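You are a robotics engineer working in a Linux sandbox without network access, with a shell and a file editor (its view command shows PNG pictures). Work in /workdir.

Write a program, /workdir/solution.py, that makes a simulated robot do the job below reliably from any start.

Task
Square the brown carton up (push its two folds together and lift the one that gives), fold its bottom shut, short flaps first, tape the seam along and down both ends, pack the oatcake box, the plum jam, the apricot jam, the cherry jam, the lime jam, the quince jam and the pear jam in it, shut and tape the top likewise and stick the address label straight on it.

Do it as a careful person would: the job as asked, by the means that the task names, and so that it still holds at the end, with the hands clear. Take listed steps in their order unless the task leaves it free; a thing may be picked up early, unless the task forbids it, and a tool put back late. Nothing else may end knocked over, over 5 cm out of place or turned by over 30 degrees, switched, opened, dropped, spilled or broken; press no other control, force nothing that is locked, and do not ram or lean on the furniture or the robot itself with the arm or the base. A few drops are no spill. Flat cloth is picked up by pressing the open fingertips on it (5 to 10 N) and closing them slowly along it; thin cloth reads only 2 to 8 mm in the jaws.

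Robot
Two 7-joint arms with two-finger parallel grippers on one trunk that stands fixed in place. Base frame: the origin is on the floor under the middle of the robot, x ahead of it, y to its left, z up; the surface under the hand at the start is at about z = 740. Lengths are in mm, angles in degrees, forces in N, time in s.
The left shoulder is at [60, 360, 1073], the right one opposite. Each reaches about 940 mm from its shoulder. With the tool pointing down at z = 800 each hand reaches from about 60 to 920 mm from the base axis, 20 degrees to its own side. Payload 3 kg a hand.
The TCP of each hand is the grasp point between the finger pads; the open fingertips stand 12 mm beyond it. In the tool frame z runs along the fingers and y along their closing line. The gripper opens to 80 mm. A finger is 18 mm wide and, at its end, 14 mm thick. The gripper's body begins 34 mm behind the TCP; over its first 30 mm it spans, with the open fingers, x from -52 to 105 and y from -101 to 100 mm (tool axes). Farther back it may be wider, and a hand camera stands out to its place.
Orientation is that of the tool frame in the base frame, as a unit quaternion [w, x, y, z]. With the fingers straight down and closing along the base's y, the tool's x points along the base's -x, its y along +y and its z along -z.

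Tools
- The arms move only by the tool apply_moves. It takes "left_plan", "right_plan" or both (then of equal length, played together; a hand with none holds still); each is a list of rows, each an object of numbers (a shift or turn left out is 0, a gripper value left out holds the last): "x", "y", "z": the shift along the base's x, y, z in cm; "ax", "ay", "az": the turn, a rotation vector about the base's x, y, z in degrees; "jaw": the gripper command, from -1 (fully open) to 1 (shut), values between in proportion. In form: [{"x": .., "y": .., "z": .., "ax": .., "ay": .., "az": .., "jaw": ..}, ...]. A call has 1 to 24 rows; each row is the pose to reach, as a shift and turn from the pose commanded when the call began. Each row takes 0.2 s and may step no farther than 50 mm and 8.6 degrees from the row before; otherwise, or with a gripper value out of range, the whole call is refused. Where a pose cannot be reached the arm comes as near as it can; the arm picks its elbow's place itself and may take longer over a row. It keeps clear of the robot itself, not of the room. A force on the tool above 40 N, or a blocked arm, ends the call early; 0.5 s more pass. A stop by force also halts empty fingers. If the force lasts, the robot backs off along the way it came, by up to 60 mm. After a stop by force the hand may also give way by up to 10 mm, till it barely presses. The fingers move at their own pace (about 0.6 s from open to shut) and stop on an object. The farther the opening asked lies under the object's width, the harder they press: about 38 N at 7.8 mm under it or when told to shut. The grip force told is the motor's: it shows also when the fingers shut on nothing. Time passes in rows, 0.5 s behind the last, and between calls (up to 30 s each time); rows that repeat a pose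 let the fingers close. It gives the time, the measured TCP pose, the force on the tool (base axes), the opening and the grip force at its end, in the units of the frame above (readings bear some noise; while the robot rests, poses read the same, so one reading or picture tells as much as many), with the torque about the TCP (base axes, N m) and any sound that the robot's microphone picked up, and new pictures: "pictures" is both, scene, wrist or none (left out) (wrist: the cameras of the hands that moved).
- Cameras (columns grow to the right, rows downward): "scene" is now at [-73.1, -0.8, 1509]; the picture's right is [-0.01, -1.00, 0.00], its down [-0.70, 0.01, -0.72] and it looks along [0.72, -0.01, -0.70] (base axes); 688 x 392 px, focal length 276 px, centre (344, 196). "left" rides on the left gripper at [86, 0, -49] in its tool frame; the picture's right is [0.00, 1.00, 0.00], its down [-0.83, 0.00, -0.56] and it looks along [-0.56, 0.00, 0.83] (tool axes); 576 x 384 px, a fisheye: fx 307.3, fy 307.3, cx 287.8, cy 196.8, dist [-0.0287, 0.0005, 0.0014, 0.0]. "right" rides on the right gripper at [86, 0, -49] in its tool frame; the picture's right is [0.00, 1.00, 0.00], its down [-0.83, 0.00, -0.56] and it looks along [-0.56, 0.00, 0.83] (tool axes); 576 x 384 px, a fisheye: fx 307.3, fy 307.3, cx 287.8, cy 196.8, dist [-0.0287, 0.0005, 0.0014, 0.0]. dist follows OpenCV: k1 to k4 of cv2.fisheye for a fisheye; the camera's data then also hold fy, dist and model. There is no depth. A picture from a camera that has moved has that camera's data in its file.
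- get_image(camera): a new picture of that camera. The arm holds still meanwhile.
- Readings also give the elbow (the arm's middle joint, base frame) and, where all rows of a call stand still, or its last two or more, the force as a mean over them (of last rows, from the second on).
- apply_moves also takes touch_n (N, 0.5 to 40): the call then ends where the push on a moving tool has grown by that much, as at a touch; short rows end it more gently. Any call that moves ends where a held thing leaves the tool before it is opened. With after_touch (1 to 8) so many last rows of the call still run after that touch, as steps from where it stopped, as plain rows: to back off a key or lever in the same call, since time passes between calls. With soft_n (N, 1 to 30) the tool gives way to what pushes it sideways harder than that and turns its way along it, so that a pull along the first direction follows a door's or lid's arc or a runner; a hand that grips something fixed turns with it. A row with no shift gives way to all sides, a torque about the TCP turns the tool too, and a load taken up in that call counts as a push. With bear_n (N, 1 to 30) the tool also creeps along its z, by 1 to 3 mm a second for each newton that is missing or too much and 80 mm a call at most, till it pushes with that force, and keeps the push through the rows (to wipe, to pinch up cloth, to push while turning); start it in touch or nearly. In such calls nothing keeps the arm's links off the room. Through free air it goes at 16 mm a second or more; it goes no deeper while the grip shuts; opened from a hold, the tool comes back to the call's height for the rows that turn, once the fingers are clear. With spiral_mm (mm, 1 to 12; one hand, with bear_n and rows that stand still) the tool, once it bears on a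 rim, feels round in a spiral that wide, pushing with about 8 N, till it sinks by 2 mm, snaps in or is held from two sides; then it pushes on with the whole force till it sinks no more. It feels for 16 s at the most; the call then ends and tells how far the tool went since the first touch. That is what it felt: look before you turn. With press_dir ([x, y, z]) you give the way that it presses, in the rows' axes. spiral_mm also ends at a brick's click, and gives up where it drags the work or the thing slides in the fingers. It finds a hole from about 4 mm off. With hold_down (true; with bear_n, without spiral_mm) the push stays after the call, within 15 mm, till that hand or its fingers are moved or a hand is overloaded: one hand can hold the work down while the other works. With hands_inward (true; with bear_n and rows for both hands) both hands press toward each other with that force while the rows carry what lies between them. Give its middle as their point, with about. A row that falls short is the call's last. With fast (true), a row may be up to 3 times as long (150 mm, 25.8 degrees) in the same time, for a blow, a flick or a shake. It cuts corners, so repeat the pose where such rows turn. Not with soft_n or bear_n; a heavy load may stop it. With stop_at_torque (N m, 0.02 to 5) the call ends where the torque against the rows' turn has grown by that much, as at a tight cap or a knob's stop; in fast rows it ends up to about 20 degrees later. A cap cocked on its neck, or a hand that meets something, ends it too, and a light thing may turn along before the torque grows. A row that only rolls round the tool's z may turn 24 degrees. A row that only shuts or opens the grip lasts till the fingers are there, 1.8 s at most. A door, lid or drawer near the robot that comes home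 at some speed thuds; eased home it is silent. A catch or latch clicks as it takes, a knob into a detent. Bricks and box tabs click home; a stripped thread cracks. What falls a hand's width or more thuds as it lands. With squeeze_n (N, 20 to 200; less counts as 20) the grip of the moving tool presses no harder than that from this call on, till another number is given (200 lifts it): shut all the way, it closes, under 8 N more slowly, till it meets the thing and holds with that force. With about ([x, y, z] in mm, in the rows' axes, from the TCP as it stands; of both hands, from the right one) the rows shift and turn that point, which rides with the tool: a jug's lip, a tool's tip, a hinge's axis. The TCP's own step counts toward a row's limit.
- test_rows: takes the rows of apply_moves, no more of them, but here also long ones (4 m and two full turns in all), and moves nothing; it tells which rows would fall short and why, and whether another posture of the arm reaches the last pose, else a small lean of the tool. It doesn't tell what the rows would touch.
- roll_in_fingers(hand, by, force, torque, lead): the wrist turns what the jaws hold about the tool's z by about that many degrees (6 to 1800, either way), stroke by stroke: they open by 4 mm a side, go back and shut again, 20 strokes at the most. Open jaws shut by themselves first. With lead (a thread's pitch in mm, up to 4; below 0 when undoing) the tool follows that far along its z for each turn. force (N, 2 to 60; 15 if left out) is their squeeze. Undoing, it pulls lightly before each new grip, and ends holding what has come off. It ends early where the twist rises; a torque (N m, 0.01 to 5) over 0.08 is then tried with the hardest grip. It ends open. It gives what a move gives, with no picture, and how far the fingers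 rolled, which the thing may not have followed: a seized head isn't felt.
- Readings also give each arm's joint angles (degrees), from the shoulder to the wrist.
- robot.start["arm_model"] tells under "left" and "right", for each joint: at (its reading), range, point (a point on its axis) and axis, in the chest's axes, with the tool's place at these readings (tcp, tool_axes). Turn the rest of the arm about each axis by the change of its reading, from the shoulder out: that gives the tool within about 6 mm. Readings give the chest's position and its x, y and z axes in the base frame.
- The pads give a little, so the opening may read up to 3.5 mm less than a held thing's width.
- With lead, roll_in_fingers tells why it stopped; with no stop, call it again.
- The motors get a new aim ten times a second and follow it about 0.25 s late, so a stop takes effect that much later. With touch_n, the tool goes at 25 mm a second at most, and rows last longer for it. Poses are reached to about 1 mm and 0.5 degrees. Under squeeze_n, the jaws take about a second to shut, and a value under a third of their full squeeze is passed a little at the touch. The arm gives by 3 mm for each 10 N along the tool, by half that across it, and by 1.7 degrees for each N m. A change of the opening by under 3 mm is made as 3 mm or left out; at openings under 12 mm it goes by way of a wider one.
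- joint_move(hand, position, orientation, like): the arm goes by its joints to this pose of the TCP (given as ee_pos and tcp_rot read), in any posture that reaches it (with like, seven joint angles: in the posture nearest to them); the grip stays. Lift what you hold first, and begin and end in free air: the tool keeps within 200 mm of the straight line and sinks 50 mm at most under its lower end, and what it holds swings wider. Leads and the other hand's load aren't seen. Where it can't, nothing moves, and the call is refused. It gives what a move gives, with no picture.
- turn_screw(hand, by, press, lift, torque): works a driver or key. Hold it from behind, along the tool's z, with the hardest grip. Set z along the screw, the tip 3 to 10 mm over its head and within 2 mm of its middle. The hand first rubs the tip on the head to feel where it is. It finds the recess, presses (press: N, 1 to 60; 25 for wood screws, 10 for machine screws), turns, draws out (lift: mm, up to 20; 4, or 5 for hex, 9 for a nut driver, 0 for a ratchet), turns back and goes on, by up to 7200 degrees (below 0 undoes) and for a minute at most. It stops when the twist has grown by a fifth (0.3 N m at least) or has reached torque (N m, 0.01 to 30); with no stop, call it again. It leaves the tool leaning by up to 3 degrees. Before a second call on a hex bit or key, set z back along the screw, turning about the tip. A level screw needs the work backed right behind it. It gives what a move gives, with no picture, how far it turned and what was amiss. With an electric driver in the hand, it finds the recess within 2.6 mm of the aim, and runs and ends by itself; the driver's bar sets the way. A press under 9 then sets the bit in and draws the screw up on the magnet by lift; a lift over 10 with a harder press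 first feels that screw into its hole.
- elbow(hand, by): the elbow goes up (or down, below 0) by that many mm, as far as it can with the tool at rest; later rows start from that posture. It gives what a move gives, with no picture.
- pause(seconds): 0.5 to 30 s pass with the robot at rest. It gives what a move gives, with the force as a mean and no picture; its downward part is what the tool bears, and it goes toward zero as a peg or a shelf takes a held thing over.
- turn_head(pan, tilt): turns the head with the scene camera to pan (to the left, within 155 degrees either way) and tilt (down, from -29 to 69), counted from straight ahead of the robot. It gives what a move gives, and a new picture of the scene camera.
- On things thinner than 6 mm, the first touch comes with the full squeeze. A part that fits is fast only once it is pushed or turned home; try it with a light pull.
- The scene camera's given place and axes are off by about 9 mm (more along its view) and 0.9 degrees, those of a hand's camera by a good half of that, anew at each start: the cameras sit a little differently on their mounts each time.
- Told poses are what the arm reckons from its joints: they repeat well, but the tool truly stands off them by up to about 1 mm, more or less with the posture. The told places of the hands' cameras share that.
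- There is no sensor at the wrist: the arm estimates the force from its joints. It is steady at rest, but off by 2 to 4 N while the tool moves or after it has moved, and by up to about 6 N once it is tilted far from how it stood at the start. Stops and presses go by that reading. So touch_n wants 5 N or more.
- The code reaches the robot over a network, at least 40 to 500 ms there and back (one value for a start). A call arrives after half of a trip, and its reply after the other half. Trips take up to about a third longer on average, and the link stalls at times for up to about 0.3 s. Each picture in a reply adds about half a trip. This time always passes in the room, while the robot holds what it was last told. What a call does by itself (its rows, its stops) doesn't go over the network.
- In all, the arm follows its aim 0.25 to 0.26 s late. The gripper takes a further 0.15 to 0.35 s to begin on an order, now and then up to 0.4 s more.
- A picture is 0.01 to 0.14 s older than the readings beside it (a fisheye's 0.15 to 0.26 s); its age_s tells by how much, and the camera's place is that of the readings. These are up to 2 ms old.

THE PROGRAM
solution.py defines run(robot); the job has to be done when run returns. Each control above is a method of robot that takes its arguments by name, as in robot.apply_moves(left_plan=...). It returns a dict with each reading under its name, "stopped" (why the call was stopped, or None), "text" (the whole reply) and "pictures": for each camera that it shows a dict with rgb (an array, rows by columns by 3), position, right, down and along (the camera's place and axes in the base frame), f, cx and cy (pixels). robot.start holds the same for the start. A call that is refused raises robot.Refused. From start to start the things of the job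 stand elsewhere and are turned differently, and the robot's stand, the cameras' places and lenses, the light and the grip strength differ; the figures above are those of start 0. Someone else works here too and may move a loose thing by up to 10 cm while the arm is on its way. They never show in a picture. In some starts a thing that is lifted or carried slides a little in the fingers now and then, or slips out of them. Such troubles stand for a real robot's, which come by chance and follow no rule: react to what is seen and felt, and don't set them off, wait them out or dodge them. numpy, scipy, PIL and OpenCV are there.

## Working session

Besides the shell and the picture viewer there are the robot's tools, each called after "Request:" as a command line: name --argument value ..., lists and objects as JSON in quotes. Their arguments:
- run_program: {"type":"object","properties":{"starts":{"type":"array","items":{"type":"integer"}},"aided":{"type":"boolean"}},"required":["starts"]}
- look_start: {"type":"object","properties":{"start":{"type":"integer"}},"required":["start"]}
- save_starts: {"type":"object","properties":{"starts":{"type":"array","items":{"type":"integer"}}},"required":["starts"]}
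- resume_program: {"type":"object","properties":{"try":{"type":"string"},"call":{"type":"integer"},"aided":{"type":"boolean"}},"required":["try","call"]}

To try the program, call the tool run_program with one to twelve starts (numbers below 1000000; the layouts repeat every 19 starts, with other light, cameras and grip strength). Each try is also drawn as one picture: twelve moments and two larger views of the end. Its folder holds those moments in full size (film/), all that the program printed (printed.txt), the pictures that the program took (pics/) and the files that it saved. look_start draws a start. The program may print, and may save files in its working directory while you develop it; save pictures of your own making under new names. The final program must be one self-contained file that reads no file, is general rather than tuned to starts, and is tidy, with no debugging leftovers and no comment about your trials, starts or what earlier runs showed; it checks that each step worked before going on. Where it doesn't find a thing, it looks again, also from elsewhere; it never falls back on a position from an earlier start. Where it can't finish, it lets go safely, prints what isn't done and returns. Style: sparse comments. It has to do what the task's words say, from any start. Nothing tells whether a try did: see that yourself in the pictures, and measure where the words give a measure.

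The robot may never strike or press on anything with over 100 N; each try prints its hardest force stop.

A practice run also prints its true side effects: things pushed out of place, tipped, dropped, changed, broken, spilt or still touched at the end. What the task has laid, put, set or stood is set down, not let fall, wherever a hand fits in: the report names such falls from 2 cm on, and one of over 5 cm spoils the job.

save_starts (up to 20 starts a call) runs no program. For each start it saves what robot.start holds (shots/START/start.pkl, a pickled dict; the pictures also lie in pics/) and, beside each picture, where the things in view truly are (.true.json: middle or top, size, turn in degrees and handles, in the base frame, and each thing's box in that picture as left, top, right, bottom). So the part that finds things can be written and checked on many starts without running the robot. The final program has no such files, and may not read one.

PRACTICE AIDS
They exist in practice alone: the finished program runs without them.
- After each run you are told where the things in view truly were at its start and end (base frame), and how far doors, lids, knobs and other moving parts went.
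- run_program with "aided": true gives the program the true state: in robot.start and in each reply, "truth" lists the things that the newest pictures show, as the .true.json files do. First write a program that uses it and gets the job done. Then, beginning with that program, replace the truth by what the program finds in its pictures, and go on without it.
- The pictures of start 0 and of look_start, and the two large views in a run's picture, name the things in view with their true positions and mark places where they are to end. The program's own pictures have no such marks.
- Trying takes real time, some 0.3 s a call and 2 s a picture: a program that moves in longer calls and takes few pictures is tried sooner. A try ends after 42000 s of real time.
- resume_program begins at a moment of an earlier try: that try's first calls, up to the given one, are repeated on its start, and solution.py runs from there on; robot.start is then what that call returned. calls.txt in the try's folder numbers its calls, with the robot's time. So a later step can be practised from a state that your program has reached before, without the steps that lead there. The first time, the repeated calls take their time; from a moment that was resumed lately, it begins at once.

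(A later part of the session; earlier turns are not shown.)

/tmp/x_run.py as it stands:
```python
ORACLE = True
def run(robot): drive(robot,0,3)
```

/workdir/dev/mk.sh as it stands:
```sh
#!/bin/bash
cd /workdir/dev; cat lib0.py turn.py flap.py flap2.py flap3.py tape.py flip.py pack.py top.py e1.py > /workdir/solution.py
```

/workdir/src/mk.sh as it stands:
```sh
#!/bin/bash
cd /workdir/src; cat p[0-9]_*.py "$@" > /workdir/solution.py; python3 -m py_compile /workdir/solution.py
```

```bash
cd /workdir; python3 dev/lg.py 067 | grep -v '^[0-9]* refind'
```

```text
== 067_start0
0 STEP 0 looking round wall 0
21 THINGS [('oatca', 719, 250, 57), ('label', 844, 295, 0), ('tape ', 795, -395, 10), ('flat ', 721, -16, 1), ('lime ', 598, -341, 0), ('quinc', 592, -466, 0), ('plum ', 765, 368, 0), ('cherr', 625, 432, 0), ('apric', 562, 235, 0), ('pear ', 689, -287, 0)] table 525 -15 0.0 600.0
21 STEP 1 making room wall 28
21 FAIL make_room:1101>swept:1087 TypeError("opening_legs() missing 1 required positional argument: 'first'")
== 067_start13
0 STEP 0 looking round wall 0
21 THINGS [('oatca', 617, 496, 2), ('label', 878, 382, -6), ('tape ', 799, -304, 13), ('flat ', 705, 97, 23), ('quinc', 585, -283, 0), ('cherr', 958, 242, 0), ('lime ', 593, -158, 0), ('apric', 740, 555, 0), ('plum ', 716, 403, 0), ('pear ', 757, -166, 0)] table 527 90 0.3 607.5619053881906
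21 STEP 1 making room wall 28
21 FAIL make_room:1101>swept:1087 TypeError("opening_legs() missing 1 required positional argument: 'first'")
== 067_start3
0 STEP 0 looking round wall 0
20 THINGS [('oatca', 792, 325, 31), ('label', 940, 266, 9), ('tape ', 819, -372, 0), ('flat ', 690, -9, 1), ('lime ', 598, -289, 0), ('quinc', 629, -396, 0), ('plum ', 792, 430, 0), ('apric', 600, 345, 0), ('cherr', 681, 261, 0), ('pear ', 683, -254, 0)] table 527 -10 -0.6 599.9934908236432
20 STEP 1 making room wall 33
20 FAIL make_room:1101>swept:1087 TypeError("opening_legs() missing 1 required positional argument: 'first'")
== 067_start7
0 STEP 0 looking round wall 0
20 THINGS [('oatca', 750, 296, 87), ('label', 891, 296, 29), ('tape ', 835, -394, -7), ('flat ', 705, -26, -1), ('plum ', 616, 341, 0), ('lime ', 604, -288, 0), ('cherr', 640, 242, 0), ('quinc', 633, -405, 0), ('apric', 610, 468, 0), ('pear ', 791, -259, 0)] table 525 -10 0.0 605.0
20 STEP 1 making room wall 27
20 FAIL make_room:1101>swept:1087 TypeError("opening_legs() missing 1 required positional argument: 'first'")
```

```bash
cd /workdir/src; wc -l *.py; cat go.sh; cat p1_core.py
```

```text
   88 dbg.py
  280 p1_core.py
  288 p2_view.py
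  137 p3_pilot.py
  167 p4_moves.py
   29 p5_carton.py
  397 p6_job.py
   13 x_survey.py
 1399 total
#!/bin/bash
# go.sh ORACLE first last [run]   builds the dev solution; with a run, embeds that run's state for the first step
cd /workdir/src
python3 - "$@" <<'P' > /tmp/x_run.py
import sys,glob,base64
o,first,last=sys.argv[1:4]; print('ORACLE =',bool(int(o)))
if len(sys.argv)>4:
    f=glob.glob(f'/workdir/runs/{sys.argv[4]}/state{first}_*.pkl')[0]; n=int(f[:-4].split('_')[-1]); print('resume at call',n,file=sys.stderr)
    print(f'import base64\ndef run(robot): drive(robot,{first},{last},base64.b64decode({base64.b64encode(open(f,"rb").read())!r}),{n})')
else: print(f'def run(robot): drive(robot,{first},{last})')
P
./mk.sh dbg.py $EXTRA /tmp/x_run.py
"""Squares a flat carton, shuts and tapes its bottom, packs it, shuts and tapes its top, labels it."""
import cv2
import numpy as np
from scipy.optimize import least_squares, linear_sum_assignment
from scipy.spatial.transform import Rotation

LEFT, RIGHT = 'left', 'right'
SIDES = {LEFT: 1, RIGHT: -1}
TABLE = 740.0


class Trouble(Exception):
    """A step did not work."""


class Stopped(Trouble):
    """A move ended early."""


# ---------------------------------------------------------------- geometry

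def vec(*values):
    return np.array(values, float)


def norm(v):
    return float(np.linalg.norm(v))


def unit(v):
    return np.asarray(v, float) / norm(v)


def cos(degrees):
    return np.cos(np.radians(degrees))


def sin(degrees):
    return np.sin(np.radians(degrees))


def bearing(v):
    return float(np.degrees(np.arctan2(v[1], v[0])))


def wrap(angle, period=360, about=0):
    return (angle - about + period / 2) % period - period / 2 + about


def turn(rotvec):
    return Rotation.from_rotvec(np.radians(rotvec)).as_matrix()


def rotvec(R):
    return np.degrees(Rotation.from_matrix(R).as_rotvec())


def Rx(angle):
    return turn(vec(angle, 0, 0))


def Ry(angle):
    return turn(vec(0, angle, 0))


def Rz(angle):
    return turn(vec(0, 0, angle))


def tool(z, x):
    """The orientation with the fingers along z and the hand's camera on the side of x."""
    z = unit(z)
    x = unit(vec(*x) - z * (z @ x))
    return np.c_[x, np.cross(z, x), z]


DOWN = tool((0, 0, -1), (-1, 0, 0))
UP = vec(0, 0, 1)


class Frame:
    """A place and a turn on the table; heights stay those of the base frame."""

    def __init__(self, x, y, yaw):
        self.x, self.y, self.yaw = float(x), float(y), float(yaw)
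        self.origin, self.R = vec(x, y, 0), Rz(yaw)

    def at(self, *p):
        return self.origin + self.R @ vec(*p)

    def points(self, P):
        return self.origin + P @ self.R.T

    def local(self, P):
        return (P - self.origin) @ self.R

    def pose(self, p, R, *more):
        return (self.at(*p), self.R @ R, *more)

    def moved(self, x, y, yaw=0):
        return Frame(*self.at(x, y, 0)[:2], self.yaw + yaw)

    def distance(self, other):
        return norm(self.origin - other.origin)


BASE = Frame(0, 0, 0)


# ---------------------------------------------------------------- arms

class Arm:
    """Kinematics of one arm, for many postures at once."""

    def __init__(self, model, chest):
        self.zero = vec(*model['at'])
        self.low, self.high = np.array(model['range']).T
        self.points = np.array(model['point']) + chest
        self.axes = np.array([unit(a) for a in model['axis']])
        self.tcp = vec(*model['tcp']) + chest
        self.R = Rotation.from_matrix(np.array(model['tool_axes']).T).as_matrix()

    def forward(self, q):
        R, t = np.tile(np.eye(3), (len(q), 1, 1)), np.zeros((len(q), 3))
        points, axes = [], []
        for point, axis, angle in zip(self.points, self.axes, (q - self.zero).T):
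            points.append(R @ point + t)
            axes.append(R @ axis)
            R = R @ turn(angle[:, None] * axis)
            t = points[-1] - R @ point
        return R @ self.tcp + t, R @ self.R, np.stack(points, 1), np.stack(axes, 1)

    def follow(self, q, p, R, rounds=3):
        """Goes to the poses by the least joint motion, as the robot does. Gives joints and miss."""
        for i in range(rounds + 1):
            tcp, now, points, axes = self.forward(q)
            error = np.c_[p - tcp, np.radians(rotvec(R @ now.transpose(0, 2, 1))) * 300]
            if i == rounds:
                return q, np.linalg.norm(error, axis=1)
            Jt = np.radians(np.concatenate([np.cross(axes, tcp[:, None] - points), axes * 300], 2))
            for _ in range(2):
                step = (Jt @ np.linalg.solve(Jt.transpose(0, 2, 1) @ Jt + .05 * np.eye(6), error[..., None]))[..., 0]
                Jt = Jt * ~((q <= self.low) & (step < 0) | (q >= self.high) & (step > 0))[..., None]
            step *= np.minimum(1, 15 / (abs(step).max(1, keepdims=True) + 1e-9))
            q = np.clip(q + step, self.low, self.high)

    def slack(self, q):
        """Degrees to the nearest joint limit; a stretched elbow counts as one."""
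        return np.minimum(np.minimum(q - self.low, self.high - q).min(1), q[:, 3] - 32)

    def links(self, q):
        """Balls round elbow and wrist: their middles and radii."""
        _, _, P, X = self.forward(q)
        bend = P[:, 4] + 384 * X[:, 4] * np.sign(((P[:, 3] - P[:, 4]) * X[:, 4]).sum(1))[:, None]
        return (np.stack([P[:, 2], bend, P[:, 3] + 60 * X[:, 3], P[:, 3] - 60 * X[:, 3],
                          P[:, 4] + 65 * X[:, 5], P[:, 4] - 65 * X[:, 5], P[:, 6]], 1),
                vec(72, 72, 62, 62, 58, 58, 60))


YAW_MIDDLE = {LEFT: -53, RIGHT: 57}


def lean_and_yaw(hand, R):
    axis = np.cross(-UP, R[:, 2])
    lean = axis / max(norm(axis), 1e-9) * np.degrees(np.arctan2(norm(axis), -R[2, 2]))
    return vec(*lean[:2], wrap(bearing(-(turn(-lean) @ R)[:, 0]), about=YAW_MIDDLE[hand]))


def swing(hand, start, end):
    """Poses from start to end that turn the wrist the way its last joint can go."""
    a, b = lean_and_yaw(hand, start[1]), lean_and_yaw(hand, end[1])
    count = int(max(norm(end[0] - start[0]) / 44, norm(b - a) / 7)) + 1
    share = np.arange(1, count + 1)[:, None] / count
    v = a + (b - a) * share
    return list(zip(start[0] + (end[0] - start[0]) * share, turn(v * (1, 1, 0)) @ turn(v * UP) @ DOWN))


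def subdivide(paths, step, degrees):
    """Cuts paths of waypoints (position, orientation[, opening]) into short rows that run together."""
    rows, last = [], [path[0] for path in paths]
    for stops in list(zip(*paths))[1:]:
        goals = [(*w, *old[len(w):]) for w, old in zip(stops, last)]
        moves = [(w[0] - old[0], rotvec(w[1] @ old[1].T)) for w, old in zip(goals, last)]
        count = int(max(max(norm(d) / step, norm(r) / degrees) for d, r in moves)) + 1
        for share in np.arange(1, count + 1) / count:
            rows.append([(old[0] + d * share, turn(r * share) @ old[1], *w[2:])
                         for old, (d, r), w in zip(last, moves, goals)])
        last = goals
    return rows


class Bot:
    """Moves the hands through waypoints."""

    def __init__(self, robot):
        self.robot, self.state = robot, robot.start
        self.aim = {h: self.pose(h) for h in SIDES}
        self.opening = {h: self.width(h) for h in SIDES}
        self.heard = ''

    def pose(self, hand):
        w, x, y, z = self.state[hand + '_tcp_rot']
        return vec(*self.state[hand + '_ee_pos']), Rotation.from_quat([x, y, z, w]).as_matrix()

    def joints(self, hand):
        return vec(*self.state[hand + '_joint angles'])

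    def force(self, hand):
        return vec(*self.state[hand + '_contact_force'])

    def torque(self, hand):
        return vec(*self.state[hand + '_wrist_torque'])

    def width(self, hand):
        return self.state[hand + '_gripper_width']

    def play(self, paths, frame=BASE, step=40, degrees=7, rest=0, **options):
        """Plays a path for each hand, together, and rests some rows at the end."""
        count = max(map(len, paths.values()))
        rows = subdivide([[(*self.aim[h], self.opening[h])] + [frame.pose(*w) for w in (path + path[-1:] * count)[:count]]
                          for h, path in paths.items()], step, degrees)
        rows += rows[-1:] * rest
        for part in np.array_split(np.arange(len(rows)), -(-len(rows) // 24)):
            self.send(dict(zip(paths, zip(*(rows[i] for i in part)))), options)

    def send(self, rows, options):
        for h in rows:
            p0, R0 = self.aim[h]
            options = {**options, h + '_plan': [
                dict(zip(('x', 'y', 'z', 'ax', 'ay', 'az', 'jaw'),
                         map(float, (*(p - p0) / 10, *rotvec(R @ R0.T), np.clip(1 - w / 40, -1, 1)))))
                for p, R, w in rows[h]]}
        self.state = self.robot.apply_moves(**options)
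        self.heard += ' '.join(line for line in self.state['text'].split('\n') if line.startswith('heard'))
        short = 'out of reach' in self.state['text']
        for h in rows:
            self.aim[h] = self.pose(h) if self.state['stopped'] or short else rows[h][-1][:2]
            self.opening[h] = rows[h][-1][2]
        if self.state['stopped']:
            raise Stopped(f"a move was stopped: {self.state['stopped']}")
        if short and max(norm(self.pose(h)[0] - rows[h][-1][0]) for h in rows) > 8:
            raise Trouble('a pose is out of reach')

    def shift(self, shifts, frame=BASE, **options):
        """Moves hands by one or more offsets from where they are aimed."""
        self.play({h: [(self.aim[h][0] + frame.R @ d, self.aim[h][1]) for d in np.atleast_2d(ds)]
                   for h, ds in shifts.items()}, **options)

    def grip(self, hand, opening, **options):
        self.play({hand: [(*self.aim[hand], opening)]}, rest=1, **options)
        return self.width(hand)

    def feel(self, hand, p, newtons=7):
        """Goes slowly to a place, and tells whether a touch ended the move."""
        try:
            self.play({hand: [(p, self.aim[hand][1])]}, step=5, touch_n=newtons)
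        except Stopped:
            return True
        return False

    def press(self, hands, push, newtons, stiffness, reach):
        """Creeps along each hand's way till push() reads this force. Gives the distance gone."""
        gone = 0
        for _ in range(6):
            step = np.clip((newtons - push()) / stiffness, max(-4, -reach - gone), min(4, reach - gone))
            if abs(newtons - push()) < max(2, newtons / 7) or abs(step) < .2:
                break
            self.shift({h: way * step for h, way in hands.items()}, step=3, rest=2)
            gone += step
        return gone

    def reposture(self, hand, p, R, like):
        x, y, z, w = Rotation.from_matrix(R).as_quat()
        self.state = self.robot.joint_move(hand=hand, position=[float(v) for v in p], like=[float(v) for v in like],
                                           orientation=[float(v) for v in (w, x, y, z)])
        self.aim[hand] = self.pose(hand)
        if self.state['stopped']:
            raise Stopped(f"a move was stopped: {self.state['stopped']}")
```

```bash
cd /workdir/src; cat p2_view.py
```

```text
# ---------------------------------------------------------------- cameras

def ramp(value, zero, one):
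    return np.clip((value - zero) / (one - zero), 0, 1)


def log_colours(rgb):
    """Redness and blueness against green, and brightness."""
    r, g, b = np.log(cv2.GaussianBlur(rgb, (0, 0), .7) + 3).transpose(2, 0, 1)
    return np.dstack([r - g, b - g, g])


def table_colour(picture):
    """The largest greenish surface in a picture; all colours are judged against it."""
    colours = log_colours(cv2.blur(np.asarray(picture['rgb'], np.float32), (5, 5))).reshape(-1, 3)
    colours = colours[colours[:, 2] > 3.8]
    green = np.median(colours[colours[:, 0] < np.percentile(colours[:, 0], 8)], 0)
    for _ in range(4):
        green = np.median(colours[(abs(colours - green)[:, :2] < .05).all(1)], 0)
    return green


COLOURS = {
    'green': lambda r, b, light: ramp(abs(r), .11, .06) * ramp(b, .12, .06) * ramp(light, -1.5, -1.2),
    'gold': lambda r, b, light: np.maximum(ramp(r, .14, .26) * ramp(b, -.3, -.42) * ramp(b, -1.05, -.9),
                                           ramp(light, .45, .6) * ramp(b - r, -.08, -.2)),
    'yellow': lambda r, b, light: ramp(r, .1, .22) * ramp(b, -.75, -.98),
    'brown': lambda r, b, light: ramp(r - b / 2, .2, .36) * ramp(b, -.95, -.75),
    'blue': lambda r, b, light: ramp(b - r / 2, .22, .42),
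    'white': lambda r, b, light: ramp(light, -.05, .25) * ramp(b, -.02, .05) * ramp(r, .03, .1),
}


class View:
    """A picture with its camera; mount is the camera's true shift and turn from its told place."""

    def __init__(self, picture, green, mount):
        self.rgb = np.asarray(picture['rgb'], np.float32)
        self.colours = (log_colours(self.rgb) - green).astype(np.float32)
        self.fields = {}
        self.focal = vec(picture['f'], picture.get('fy', picture['f']))
        self.centre = vec(picture['cx'], picture['cy'])
        self.dist = picture['dist'] if picture.get('model') == 'fisheye' else None
        self.told = vec(*picture['position']), Rotation.from_matrix(
            np.c_[picture['right'], picture['down'], picture['along']]).as_matrix()
        self.seat(mount)
        self.clear = np.ones(self.rgb.shape[:2], np.float32)
        if self.dist is not None:
            v, u = np.indices(self.clear.shape)
            off = abs(u - self.centre[0])
            self.clear[(v > self.centre[1] + 58) & (off > 75) | (np.hypot(off, v - self.centre[1]) > 310)] = 0

    def seat(self, mount):
        self.position = self.told[0] + self.told[1] @ mount[:3]
        self.axes = self.told[1] @ turn(mount[3:])

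    def bend(self, t):
        return 1 + sum(k * t ** (2 * i + 2) for i, k in enumerate(self.dist))

    def project(self, P):
        Q = (P - self.position) @ self.axes
        if self.dist is None:
            return self.centre + self.focal * Q[..., :2] / np.maximum(Q[..., 2:], 1e-6)
        r = np.hypot(Q[..., :1], Q[..., 1:2]) + 1e-9
        t = np.arctan2(r, Q[..., 2:])
        return self.centre + self.focal * Q[..., :2] * t * self.bend(np.minimum(t, 1.4)) / r

    def field(self, colour):
        if colour not in self.fields:
            self.fields[colour] = COLOURS[colour](*self.colours.transpose(2, 0, 1)).astype(np.float32)
        return self.fields[colour]

    def edges(self, pixels, outward, colour, reach):
        """Where a colour ends along these lines in the picture, and how clearly."""
        steps = np.arange(-reach - 4, reach + 4.1, .5)
        lines = pixels[:, None] + outward[:, None] * steps[:, None]
        profile = sample(self.field(colour), lines)
        drop = cv2.filter2D(profile, -1, vec(*[1] * 6, 0, 0, 0, *[-1] * 6)[None] / 6) - abs(steps) / reach / 12
        drop[:, abs(steps) > reach] = -1
        rough = drop.argmax(1)
        rows = np.arange(len(pixels))
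        change = np.linalg.norm(np.gradient(cv2.blur(sample(self.rgb, lines), (3, 1)), axis=1), axis=2)
        weights = change ** 3 * np.exp(-((steps - steps[rough, None]) / 2) ** 2) + 1e-9
        found = pixels + outward * ((weights @ steps) / weights.sum(1))[:, None]
        return found, drop[rows, rough] * sample(self.clear, found[None])[0]


def sample(image, pixels):
    pixels = pixels.astype(np.float32)
    return cv2.remap(image, pixels[..., 0], pixels[..., 1], cv2.INTER_LINEAR)


def overhead(views, colour, frame, xs, ys, z):
    """A map of one colour at one height, the mean of all views, and where it is seen at all."""
    P = frame.points(np.dstack([*np.meshgrid(xs, ys), np.full((len(ys), len(xs)), z)]))
    total, seen = 0, 0
    for view in views:
        pixels, rays = view.project(P), view.position - P
        weight = sample(view.clear, pixels) * ramp(rays[..., 2] / np.linalg.norm(rays, axis=2), .3, .9) ** 2
        total, seen = total + weight * sample(view.field(colour), pixels), seen + weight
    return (total / np.maximum(seen, 1e-3)).astype(np.float32), seen > 1e-3


def normals(view, P, along, out):
    """The picture's unit directions across an edge, pointing to the side of out."""
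    pixels = view.project(P)
    across = (view.project(P + along) - pixels) @ np.array([[0, 1], [-1, 0]])
    across *= np.sign(((view.project(P + out) - pixels) * across).sum(1, keepdims=True))
    return pixels, across / (np.linalg.norm(across, axis=1, keepdims=True) + 1e-9)


# ---------------------------------------------------------------- things on the table

def disc(x, y, z, radius):
    N = np.array([vec(cos(a), sin(a), 0) for a in range(0, 360, 10)])
    return vec(x, y, z) + radius * N, N


def oblong(x, y, z, length, width, trim=5):
    P, N = [], []
    for angle, half, side in ((0, length, width), (90, width, length), (180, length, width), (270, width, length)):
        for t in np.linspace(trim - side / 2, side / 2 - trim, max(3, min(24, int(side / 5)))):
            P.append(vec(x, y, z) + Rz(angle) @ vec(half / 2, t, 0))
            N.append(Rz(angle)[:, 0])
    return np.array(P), np.array(N)


class Kind:
    """How a thing looks from above (rims of one colour) and the room it takes.

    A rim that is not flat counts only where it faces away from the camera.
    A block is (x, y, half length, half width, corner radius, top)."""

    def __init__(self, name, colour, rims, flat, yaws, blocks):
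        self.name, self.colour, self.rims, self.yaws, self.blocks = name, colour, rims, yaws, blocks
        self.P, self.N = (np.concatenate(parts) for parts in zip(*rims))
        self.flat = np.concatenate([np.full(len(rim[0]), f) for rim, f in zip(rims, flat)])
        self.top = self.P[:, 2].mean()

    def stencil(self, yaw, cell):
        half = int(np.linalg.norm(self.P[:, :2], axis=1).max() / cell) + 6
        mask = np.zeros((2 * half + 1,) * 2, np.uint8)
        for P, _ in self.rims:
            cv2.fillPoly(mask, [np.int32(((P @ Rz(yaw).T)[:, :2] / cell + half) * 16)], 1, shift=4)
        inner = cv2.erode(mask, np.ones((3, 3)))
        ring = cv2.dilate(mask, np.ones((9, 9))) - cv2.dilate(mask, np.ones((3, 3)))
        return (inner / inner.sum() - ring / ring.sum()).astype(np.float32)

    def search(self, views, frame, length, width, count=1, cell=3):
        """The best places for it in an oblong round a frame, as (score, frame)."""
        xs, ys = np.arange(-length / 2, length / 2, cell), np.arange(-width / 2, width / 2, cell)
        plan, _ = overhead(views, self.colour, frame, xs, ys, self.top)
        scores = np.array([cv2.filter2D(plan, -1, self.stencil(yaw, cell), borderType=cv2.BORDER_CONSTANT)
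                           for yaw in self.yaws])
        found = []
        for _ in range(count):
            k, j, i = np.unravel_index(scores.argmax(), scores.shape)
            found.append((float(scores[k, j, i]), frame.moved(xs[i], ys[j], self.yaws[k])))
            scores[:, np.hypot(*np.meshgrid(xs - xs[i], ys - ys[j])) < 42] = -1
        return found

    def sightings(self, view, frame, reach):
        """Rim points with the pixels where they are seen, and how many were looked for."""
        P, N = frame.points(self.P), self.N @ frame.R.T
        pixels, outward = normals(view, P, np.cross(UP, N), N)
        rays = P - view.position
        rays /= np.linalg.norm(rays, axis=1, keepdims=True)
        due = (self.flat | ((rays * N).sum(1) > -.05)) & (rays[:, 2] < -.45) & (sample(view.clear, pixels[None])[0] > .9)
        found, strength = view.edges(pixels, outward, self.colour, reach)
        good = due & (strength > .4)
        return (self.P[good], found[good], outward[good]), int(due.sum())

    def fit(self, views, frame, reaches=(8, 4, 3)):
        """Moves a frame onto the rims in the pictures. Gives it, or None where they don't match."""
        for reach in reaches:
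            seen, due = zip(*(self.sightings(view, frame, reach) for view in views))
            if sum(len(s[0]) for s in seen) < 8:
                return None
            result = least_squares(
                lambda x: np.concatenate([misses(view, frame.moved(*x), *s) for view, s in zip(views, seen)]),
                np.zeros(3 if len(self.yaws) > 1 else 2), loss='cauchy', f_scale=reach / 4)
            frame = frame.moved(*result.x)
        return frame if (abs(result.fun) < 1.8).sum() > .5 * sum(due) else None


def misses(view, frame, P, found, outward):
    return ((view.project(frame.points(P)) - found) * outward).sum(1)


JAR_TOP, BOX_TOP, LABEL_TOP = TABLE + 64, TABLE + 60, TABLE + 75
JAR = Kind('jar', 'gold', [disc(0, 0, JAR_TOP, 22.1)], [False], [0], [(0, 0, 0, 0, 25, JAR_TOP)])
BOX = Kind('oatcake box', 'yellow', [oblong(0, 0, BOX_TOP, 100, 40)], [False], range(-90, 90, 5),
           [(0, 0, 50, 20, 0, BOX_TOP)])
LABEL = Kind('label', 'white', [oblong(0, 0, LABEL_TOP, 114, 76)], [True], range(-90, 90, 5),
             [(26, 0, 59, 60, 0, LABEL_TOP)])
GUN = Kind('tape gun', 'blue', [oblong(-46, 0, TABLE + 43, 128, 21, 8), disc(79, 26, TABLE + 54, 37)], [False, True],
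           range(-180, 180, 5),
           [(-46, 0, 64, 11, 0, TABLE + 45), (79, 26, 0, 0, 55, TABLE + 58), (155, -25, 30, 10, 12, TABLE + 55)])
FLAT = Kind('flat carton', 'brown', [oblong(0, 0, TABLE + 9, 268, 410)], [False], range(-60, 60, 2),
            [(0, 0, 136, 205, 0, TABLE + 14)])


class Thing:
    def __init__(self, kind, frame):
        self.kind, self.frame, self.name, self.blocks = kind, frame, kind.name, kind.blocks

    def corners(self):
        return np.array([(x + i * (length + radius * .85), y + j * (width + radius * .85), z)
                         for x, y, length, width, radius, top in self.blocks
                         for i in (-1, 0, 1) for j in (-1, 0, 1) for z in (TABLE, top)])

    def gap(self, P):
        Q = self.frame.local(P)
        gap = np.inf
        for x, y, length, width, radius, top in self.blocks:
            beside = np.linalg.norm(np.maximum(abs(Q[..., :2] - (x, y)) - (length, width), 0), axis=-1) - radius
            over = Q[..., 2] - top
            gap = np.minimum(gap, np.where((beside > 0) & (over > 0), np.hypot(beside, over), np.maximum(beside, over)))
        return gap


def find_table(views):
    """The frame at the middle of the table's near edge, with x into the table, and its half width."""
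    xs, ys = np.arange(-200, 1500, 5), np.arange(-1300, 1300, 5)
    plan, _ = overhead(views, 'green', BASE, xs, ys, TABLE)
    mask = cv2.morphologyEx(np.uint8(cv2.blur(plan, (3, 3)) > .5), cv2.MORPH_OPEN, np.ones((7, 7)))
    _, parts, stats, _ = cv2.connectedComponentsWithStats(mask)
    j, i = np.nonzero((stats[:, cv2.CC_STAT_AREA] > 1500)[parts] & (mask > 0))
    if not len(i):
        raise Trouble('no table in sight')
    P = np.c_[xs[i], ys[j], 0 * i]
    rect = cv2.minAreaRect(np.float32(P[:, :2]))
    frame = Frame(0, 0, wrap(rect[2], 90, about=bearing(rect[0])))
    low, high = frame.local(P).min(0), frame.local(P).max(0)
    return frame.moved(low[0], (low[1] + high[1]) / 2), (high[1] - low[1]) / 2


def calibrate(views, jars):
    """Finds how each hand's camera sits on its mount from the jars' lids, seen from all sides."""
    hands = list(views)
    spread = np.tile(vec(4, 4, 4, .4, .4, .4), len(hands))
    x = np.r_[0 * spread, np.ravel([(f.x, f.y) for f in jars])]

    def place(x):
        for hand, mount in zip(hands, x[:len(spread)].reshape(-1, 6)):
            for view in views[hand]:
                view.seat(mount)
        return [Frame(*xy, 0) for xy in x[len(spread):].reshape(-1, 2)]

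    def residuals(x):
        frames = place(x)
        return np.concatenate([x[:len(spread)] / spread] + [misses(view, frames[k], *s) / 2 for view, k, s in seen])

    seen = []
    for view in sum(views.values(), []):
        for k, rough in enumerate(jars):
            score, frame = JAR.search([view], rough, 96, 96)[0]
            frame = JAR.fit([view], frame) if score > .5 and frame.distance(rough) < 22 else None
            if frame is not None:
                seen.append((view, k, JAR.sightings(view, frame, 3)[0]))
    for scale in (5, .7):
        x = least_squares(residuals, x, loss='cauchy', f_scale=scale, x_scale='jac').x
    place(x)
    return dict(zip(hands, x[:len(spread)].reshape(-1, 6)))


JAMS = {'plum': (.30, .08, -1.35), 'apricot': (.42, -.40, -.83), 'cherry': (.53, -.03, -1.15),
        'lime': (-.03, -.40, -.64), 'quince': (.60, -.16, -.96), 'pear': (.19, -.41, -.42)}


def name_jams(views, jars):
    """Names the jars by the colour under their lids, and gives them in the order of packing."""
    costs = []
    for jar in jars:
        P, N = disc(jar.frame.x, jar.frame.y, JAR_TOP - 19, 24)
        colours = [np.mean(list(JAMS.values()), 0)]
        for view in views:
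            rays = (view.position - P) / np.linalg.norm(view.position - P, axis=1, keepdims=True)
            pixels = view.project(P)[None]
            seen = ((rays * N).sum(1) > .4) & (rays[:, 2] > .55) & (sample(view.clear, pixels)[0] > .9)
            colours += list(sample(view.colours, pixels)[0][seen])
        costs.append((((np.median(colours, 0) - list(JAMS.values())) * (1, 1, .4)) ** 2).sum(1))
    jars = [jars[i] for i in linear_sum_assignment(np.transpose(costs))[1]]
    for jar, name in zip(jars, JAMS):
        jar.name = name + ' jam'
    return jars
```

```bash
cd /workdir/src; cat p3_pilot.py p4_moves.py p5_carton.py
```

```text
# ---------------------------------------------------------------- routes

BODY = np.array([(x, y, z) for x in (-20, 20) for y in np.linspace(-103, 103, 9) for z in (-35, -115)]
                + [(x, y, z) for x, z in ((-52, -40), (45, -55), (73, -51), (101, -56), (108, -85), (-45, -160), (45, -160))
                   for y in (-24, 0, 24)])
AMPLE = 25


def hand_points(opening):
    fingers = [(x, side * (opening / 2 + t), z) for side in (-1, 1) for x in (-9, 9)
               for t, z in ((0, 12), (14, 12), (0, -12), (20, -12), (26, -30))]
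    return np.r_[BODY, fingers]


def raised(waypoint, z):
    return (vec(*waypoint[0][:2], max(z, waypoint[0][2])), *waypoint[1:])


def densify(path):
    return [path[0]] + [row[0] for row in subdivide([path], 50, 10)]


class Pilot(Bot):
    """Finds ways through free air, and postures that keep the arms off the room."""

    def __init__(self, robot):
        super().__init__(robot)
        chest = vec(*robot.start['chest position'])
        self.arms = {h: Arm(robot.start['arm_model'][h], chest) for h in SIDES}
        self.table, self.half_width = BASE, 600
        self.things = []
        self.load = {h: np.zeros((0, 3)) for h in SIDES}

    def gap(self, P, things):
        gap = self.half_width + 15 - abs(self.table.local(P)[..., 1])
        for thing in things:
            gap = np.minimum(gap, thing.gap(P))
        return gap

    def room(self, hand, p, R, opening=80, skip=None):
        """How far a hand and its load stay from walls and things at these poses."""
        P = p[..., None, :] + np.r_[hand_points(opening), self.load[hand]] @ R.swapaxes(-1, -2)
        return self.gap(P, [t for t in self.things if t is not skip]).min(-1)

    def room_along(self, hand, path, **options):
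        return self.room(hand, np.array([w[0] for w in path]), np.array([w[1] for w in path]), **options).min()

    def margin(self, hand, q):
        P, radii = self.arms[hand].links(q)
        gap = np.minimum(self.gap(P, self.things), P[..., 2] - TABLE) - radii
        trunk = np.hypot(P[..., 0], P[..., 1]).min(1) - 190
        return np.minimum(np.minimum(gap.min(1), trunk), 3 * self.arms[hand].slack(q))

    def trace(self, hand, q, path):
        """Follows a path from many postures at once. Gives the last postures and the least margins."""
        least = np.inf
        for w in path:
            q, miss = self.arms[hand].follow(q, *w[:2])
            least = np.minimum(least, self.margin(hand, q) - 20 * np.maximum(miss - 1, 0))
        return q, least

    def postures(self, hand, p, R):
        arm = self.arms[hand]
        share = np.random.default_rng(0).uniform(.15, .85, (160, 7))
        q, miss = arm.follow(arm.low + (arm.high - arm.low) * share, p, R, rounds=25)
        return q[(miss < .5) & (self.margin(hand, q) > 0)]

    def plan(self, hand, path, like=None):
        """A way to a path's start: its margin, the poses at its two ends and the postures to choose from."""
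        for z in max(self.aim[hand][0][2], path[0][0][2]) + np.arange(0, 400, 20):
            top, entry = raised(self.aim[hand], z), raised(path[0], z)
            flight = [top] + swing(hand, top, entry)
            P = np.array([p + np.r_[hand_points(80), self.load[hand]] @ R.T for p, R, *_ in flight])
            if min([P[..., 2].min() - JAR_TOP] + [thing.gap(P).min() for thing in self.things]) > 18:
                break
        onward = densify([entry] + path)
        q, _ = self.trace(hand, self.joints(hand)[None], densify([self.aim[hand], top]))
        there, margin = self.trace(hand, q, flight)
        margin = min(margin[0], self.trace(hand, there, onward)[1][0], self.room_along(hand, flight) + 10)
        if margin >= AMPLE and (like is None or norm(there - like) < 25):
            return margin, top, entry, []
        Q = self.postures(hand, *entry[:2])
        if not len(Q):
            return margin, top, entry, []
        margins = self.trace(hand, Q, onward)[1]
        other = self.pose(LEFT if hand == RIGHT else RIGHT)
        for share in np.linspace(.1, .9, 9):
            between = q + (Q - q) * share
            p, R, _, _ = self.arms[hand].forward(between)
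            apart = np.linalg.norm(p - 80 * R[..., 2] - other[0] + 80 * other[1][:, 2], axis=1) - 200
            stray = np.linalg.norm(p - top[0] - (entry[0] - top[0]) * share, axis=1)
            margins = np.min([margins, self.margin(hand, between) + 10, self.room(hand, p, R) + 10, apart,
                              220 - stray, p[:, 2] - z + 75], 0)
        merit = np.minimum(margins, 2 * AMPLE) - (.04 * np.linalg.norm(Q - q, axis=1) if like is None
                                                  else .25 * np.linalg.norm(Q - like, axis=1))
        best = np.argsort(-merit)[:4]
        if margins[best[0]] < margin + 3 and like is None:
            return margin, top, entry, []
        return margins[best[0]], top, entry, Q[best]

    def travel(self, paths, frame=BASE, like=None):
        """Brings each hand to the start of its path, in a posture that can do the rest."""
        paths = {h: [frame.pose(*w) for w in path] for h, path in paths.items()}
        plans = {h: self.plan(h, path, like) for h, path in paths.items()}
        if min(plan[0] for plan in plans.values()) < -5:
            raise Trouble('no safe way for the arm')
        self.glide({h: plan[1] for h, plan in plans.items()})
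        flights = {}
        for h, (_, _, entry, postures) in plans.items():
            if len(postures):
                self.take_posture(h, entry, postures)
            self.aim[h] = self.pose(h)
            if norm(entry[0] - self.aim[h][0]) > 3 or norm(rotvec(entry[1].T @ self.aim[h][1])) > 2 or entry[2:]:
                flights[h] = [(*w, *entry[2:]) for w in swing(h, self.aim[h], entry)]
        if flights:
            self.play(flights, step=47, degrees=8)
        self.glide({h: path[0] for h, path in paths.items()})

    def glide(self, goals):
        if any(norm(w[0] - self.aim[h][0]) > 3 for h, w in goals.items()):
            self.play({h: [w] for h, w in goals.items()})

    def take_posture(self, hand, entry, postures):
        for like in postures:
            try:
                return self.reposture(hand, *entry[:2], like)
            except self.robot.Refused:
                pass
        raise Trouble('the arm cannot take the posture it needs')

    def begin(self, frame, legs, *args, hands=SIDES, like=None):
        """Travels to where a manoeuvre starts; gives its legs, ready to play."""
        legs = {h: legs(SIDES[h], *args) for h in hands}
        self.travel({h: sum(legs[h], []) for h in hands}, frame, like)
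        return [dict(zip(hands, leg)) for leg in zip(*legs.values())]


# ---------------------------------------------------------------- manoeuvres, in the carton's frame
# Its seam runs along y. A manoeuvre gives one hand's legs, each a list of waypoints.

LONG, SHORT, FLAP = 87, 122, 85              # hinges from the middle; a flap's length
RIM, HIGH_RIM = TABLE + 99, TABLE + 183      # the short flaps' hinges: top up, bottom up
LONG_RIM, LID = 4, 6                         # the long flaps' hinges and their top, over that


def lengthwise(side, lean):
    return Rx(-side * lean) @ DOWN


def crosswise(side, lean):
    return Rx(-side * lean) @ Rz(-side * 90) @ DOWN


def level(side, roll, dip):
    return Ry(-roll) @ tool((0, -side * cos(dip), -sin(dip)), (0, 0, 1))


def by_point(place, R, point, *opening):
    """The waypoint that brings a point of the tool to a place."""
    return (vec(*place) - R @ point, R, *opening)


def offset(waypoint, *shift):
    return (waypoint[0] + shift, *waypoint[1:])


def on_flap(hinge, way, angle, reach, R, opening, finger=0):
    """A fingertip behind a flap that has folded by an angle toward a way."""
    along, behind = way * sin(angle) + UP * cos(angle), UP * sin(angle) - way * cos(angle)
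    lead = np.clip(-8 * behind @ R, -1, 1)
    point = vec(9 * lead[0], finger * (opening / 2 + 7) + 7 * lead[1], 12)
    return by_point(hinge + along * reach + 2 * behind, R, point, opening)


def opening_legs(side, first):
    """Pushes the two folds together and lifts the right one, from the angle at which the walls stand."""
    def left(angle, push):
        lean = np.interp(angle, (16, 30, 50, 80), (-8, 10, 10, 33))
        depth = np.interp(lean, (-8, 10), (6, 0))
        y = 205 - 110 * (1 - cos(angle)) + 3 * sin(angle) - push
        return by_point((0, y, TABLE + 1 + 18 * sin(max(lean, 10)) + depth * .8), crosswise(1, lean), (-9, 0, 12 - depth), 48)

    def right(angle, push):
        lean = np.interp(angle, (40, 88), (0, -40))
        depth = np.interp(angle, (0, 40, 50, 88), (7, 4, 8, 16))
        y = -35 - 110 * (1 - cos(angle)) - 170 * cos(angle) - 4 * sin(angle) + push
        z = TABLE + np.interp(angle, (0, 5, 40, 50), (11, 5, -1, 3)) + 170 * sin(angle)
        return by_point((0, y, z), crosswise(-1, lean), (-9.5, 0, 12 - depth), 48)

    def at(angle, push=None):
        push = np.interp(angle, (8, 16, 40, 50), (14, 9, 5, 2)) if push is None else push
        return offset((left if side > 0 else right)(angle, push), 0, 25 * (1 - cos(first)), 0)

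    beside = at(first, -14)
    past = [offset(at(88), 0, y * (side < 0), z * (side < 0)) for y, z in ((12, -1), (26, -4))]
    return ([offset(beside, 0, 0, 110), offset(beside, 0, 0, 25)], [beside, at(first)],
            [at(a) for a in (5, 8, 12, 16, 22, 30, 40, 50, 60, 70, 80, 88) if a > first] + past)


def clasp(side, frame, z, roll, dip, half=115):
    """A hand's fingertips on the carton's end wall."""
    edge = 9 * np.sign(dip)
    return frame.pose(*by_point(vec(0, side * half, z) + Ry(-roll) @ vec(0, 0, edge), level(side, roll, dip), (edge, 0, 12), 72))


def tumbling_legs(side, start, goal, low, high, rolls, dips, carry):
    """Clasps the carton by its ends, turns it about its length and sets it down at the goal."""
    def at(share, z, half=115):
        frame = Frame(*(start.origin + (goal.origin - start.origin) * share)[:2], start.yaw + (goal.yaw - start.yaw) * share)
        return clasp(side, frame, z, np.interp(share, (0, 1), rolls), np.interp(share, np.linspace(0, 1, len(dips)), dips), half)

    return ([at(0, low + 150, 165), at(0, low + 20, 150), at(0, low, 140)], [at(0, low, 128), at(0, low, 118)],
            [at(share, carry) for share in np.linspace(0, 1, 13)] + [at(1, high + 8)], [at(1, high), at(1, high, 132)],
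            [at(1, high + 20, 160), at(1, high + 150, 200)])


def crease_short_legs(side, rim, first):
    """Folds a short flap in and past level, from the angle at which it stands."""
    R, hinge, way = lengthwise(side, 12), vec(10, side * SHORT, rim), vec(0, -side, 0)
    fold = [on_flap(hinge, way, a, np.interp(a, (0, 45, 90, 135), (58, 52, 36, 28)), R, 80, -side) for a in range(0, 106, 7)]
    lead = [offset(fold[0], 0, side * (FLAP * sin(-a) + min(5, -a / 4)), FLAP * (cos(a) - 1)) for a in np.arange(first, 0, 8)]
    start = (lead + fold)[0]
    return ([offset(start, 0, side * 30, 130), offset(start, 0, side * 15, 0)], lead + fold,
            fold[-2:-9:-2] + [offset(fold[-8], 0, side * 40, 110)])


def tuck_legs(side, rim):
    """One finger keeps a short flap down while the other draws a long flap over it."""
    end = -side

    def at(y, z, roll, opening):
        R = level(side, end * roll, 20)
        point = (-9, -end * np.sign(R[0, 1]) * (opening / 2 + 14), 12)
        return by_point((end * 29, side * y, rim + z), R, point, opening)

    def astride(angle):
        reach, roll = 58 - .22 * angle, angle
        for _ in range(4):
            out = 2 + 11.5 * abs(sin(angle - roll))
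            d = vec(LONG - 29 - reach * sin(angle) + out * cos(angle), 8 + reach * cos(angle) + out * sin(angle))
            span = np.sqrt(d @ d - 11.5 ** 2)
            roll = bearing(d) - bearing((span, 11.5))
        return at(95, -11, roll, span - 14)

    pinch = [at(95, -11, roll, 80) for roll in (18, 22, 26, 30, 34)]
    for angle in (0, 5, 10, 15, 20, 25, 30, 35, 40, 46, 52, 58, 64):
        pinch += [(*pinch[-1][:2], astride(angle)[2]), astride(angle)]
    ease = pinch[-2:-15:-2]
    return ([at(200, 170, 15, 80), at(160, 32, 15, 80)],
            [at(140, 32, 15, 80), at(97, 30, 15, 80), at(96, 0, 15, 80), at(95, -11, 15, 80)], pinch + ease,
            [offset(ease[-1], 0, 0, 27), offset(ease[-1], 0, side * 45, 32)], [offset(ease[-1], 0, side * 100, 130)])


def crease_long_legs(side, rim):
    R, hinge = crosswise(side, 28), vec(side * LONG, side * 6, rim + LONG_RIM)
    fold = [on_flap(hinge, vec(-side, 0, 0), a, 62, R, 56, -side * np.sign(R[0, 1])) for a in range(0, 91, 5)]
    return ([offset(fold[0], 0, side * 100, 110), offset(fold[0], side * 8, side * 20, 60), offset(fold[0], side * 8, 0, 0)],
            fold, [offset(fold[-1], side * 8, 0, 22), offset(fold[-1], side * 28, 0, 50)],
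            [offset(fold[-1], side * 30, side * 20, 80), offset(fold[-1], side * 30, side * 150, 130)])


def hold_legs(side, rim):
    """Both fingers of one hand press the long flaps shut."""
    def at(angle):
        x, z = LONG - 67 * sin(angle) + 2 * cos(angle), 67 * cos(angle) + 2 * sin(angle)
        return by_point((0, side * 70, rim + LONG_RIM + z), crosswise(side, 28), (9, 0, 12), min(80, 2 * x))

    shut = [at(a) for a in range(45, 91, 5)]
    return [offset(shut[0], 0, 0, 60), offset(shut[0], 0, 0, 8)], shut + [offset(shut[-1], 0, 0, -d) for d in (2, 4)]


def spread_short_legs(side):
    R, hinge = crosswise(side, 8), vec(0, side * SHORT, RIM + 2)
    fold = [on_flap(hinge, vec(0, side, 0), a, np.interp(a, (0, 30, 90), (68, 66, 62)), R, 60) for a in np.linspace(0, 115, 18)]
    return ([offset(fold[0], 0, -side * 12, 110), offset(fold[0], 0, -side * 12, 0)], fold,
            fold[15:6:-2] + [offset(fold[7], 0, 0, 90)])


def spread_long_legs(side):
    R, hinge = crosswise(side, 28), vec(side * LONG, side * 6, RIM + 6)
    fold = [on_flap(hinge, vec(side, 0, 0), a, 68, R, 30, side * np.sign(R[0, 1])) for a in range(0, 46, 5)]
    return ([offset(fold[0], -side * 10, side * 120, 110), offset(fold[0], -side * 10, side * 30, 80),
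             offset(fold[0], -side * 10, 0, 0)], fold,
            fold[6::-3] + [offset(fold[0], 0, side * 30, 80), offset(fold[0], 0, side * 160, 130)])


ROLLER = vec(183, -31, TABLE + 29)
GUN_UPRIGHT = tool((1, 0, 0), (0, 0, 1)) @ DOWN.T


def taping_legs(side, grasp, top):
    """Rolls tape up the right wall, along the seam and down the left wall, and cuts it."""
    def at(y, z, lean):
        G = Rx(lean) @ GUN_UPRIGHT
        return vec(0, y, top + z) + G @ (grasp[0] - ROLLER), G @ grasp[1]

    legs = ([(-165, 70, 5), (-165, -55, 8)], [(-142, -55, 8), (-132, -55, 8)],
            [(-132, -6, 8), (-135, 4, 8), (-134, 11, 8), (-128, 15, 8), (-114, 15, 8), (-108, 12, 8)],
            [(-10, 12, 8)], [(30, 11.5, -25), (100, 11.5, -66), (118, 11.5, -66)],
            [(124 + 12 * sin(a), 12 * cos(a), -66) for a in (0, 20, 45, 70, 90)] + [(130, -6, -66), (130, -57, -66)],
            [(130, -57, -36), (170, -57, -45)], [(170, 100, -30), (-120, 120, -10)])
    return [[at(*w) for w in leg] for leg in legs]


# ---------------------------------------------------------------- seeing the carton

def lying(angles):
    """The panels of the carton on its side, its end walls at an angle to the table."""
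    dy, dz = 170 * cos(angles[0]), 170 * sin(angles[0])
    ring = [(120 + dy / 2, 0), (dy / 2 - 120, 0), (-120 - dy / 2, dz + 6), (120 - dy / 2, dz + 6)]
    ring = [(y + 3 * np.sign(y), z + TABLE) for y, z in ring]
    return np.array([[(-136, *a), (136, *a), (136, *b), (-136, *b)] for a, b in zip(ring, np.roll(ring, 1, 0))])


def upright(rim):
    """The panels of the standing carton, by the angles of its left, right, far and near flap."""
    def panels(angles):
        found = []
        for out, half, width, z, angle in zip(np.array([(0, 1, 0), (0, -1, 0), (1, 0, 0), (-1, 0, 0)]),
                                              (SHORT, SHORT, LONG, LONG), (LONG, LONG, SHORT, SHORT),
                                              (rim, rim, rim + LONG_RIM, rim + LONG_RIM), angles):
            across, hinge = np.cross(UP, out), out * half + UP * z
            foot, wall = out * (half + 2) + UP * TABLE, across * (width + 2)
            tip, flap = hinge + FLAP * (UP * cos(angle) - out * sin(angle)), across * (width - 3)
            found += [[foot - wall, foot + wall, hinge + 2 * out + wall, hinge + 2 * out - wall],
                      [hinge - flap, hinge + flap, tip + flap, tip - flap]]
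        return np.array(found)
    return panels


TOP_UP, BOTTOM_UP = upright(RIM), upright(HIGH_RIM)
```

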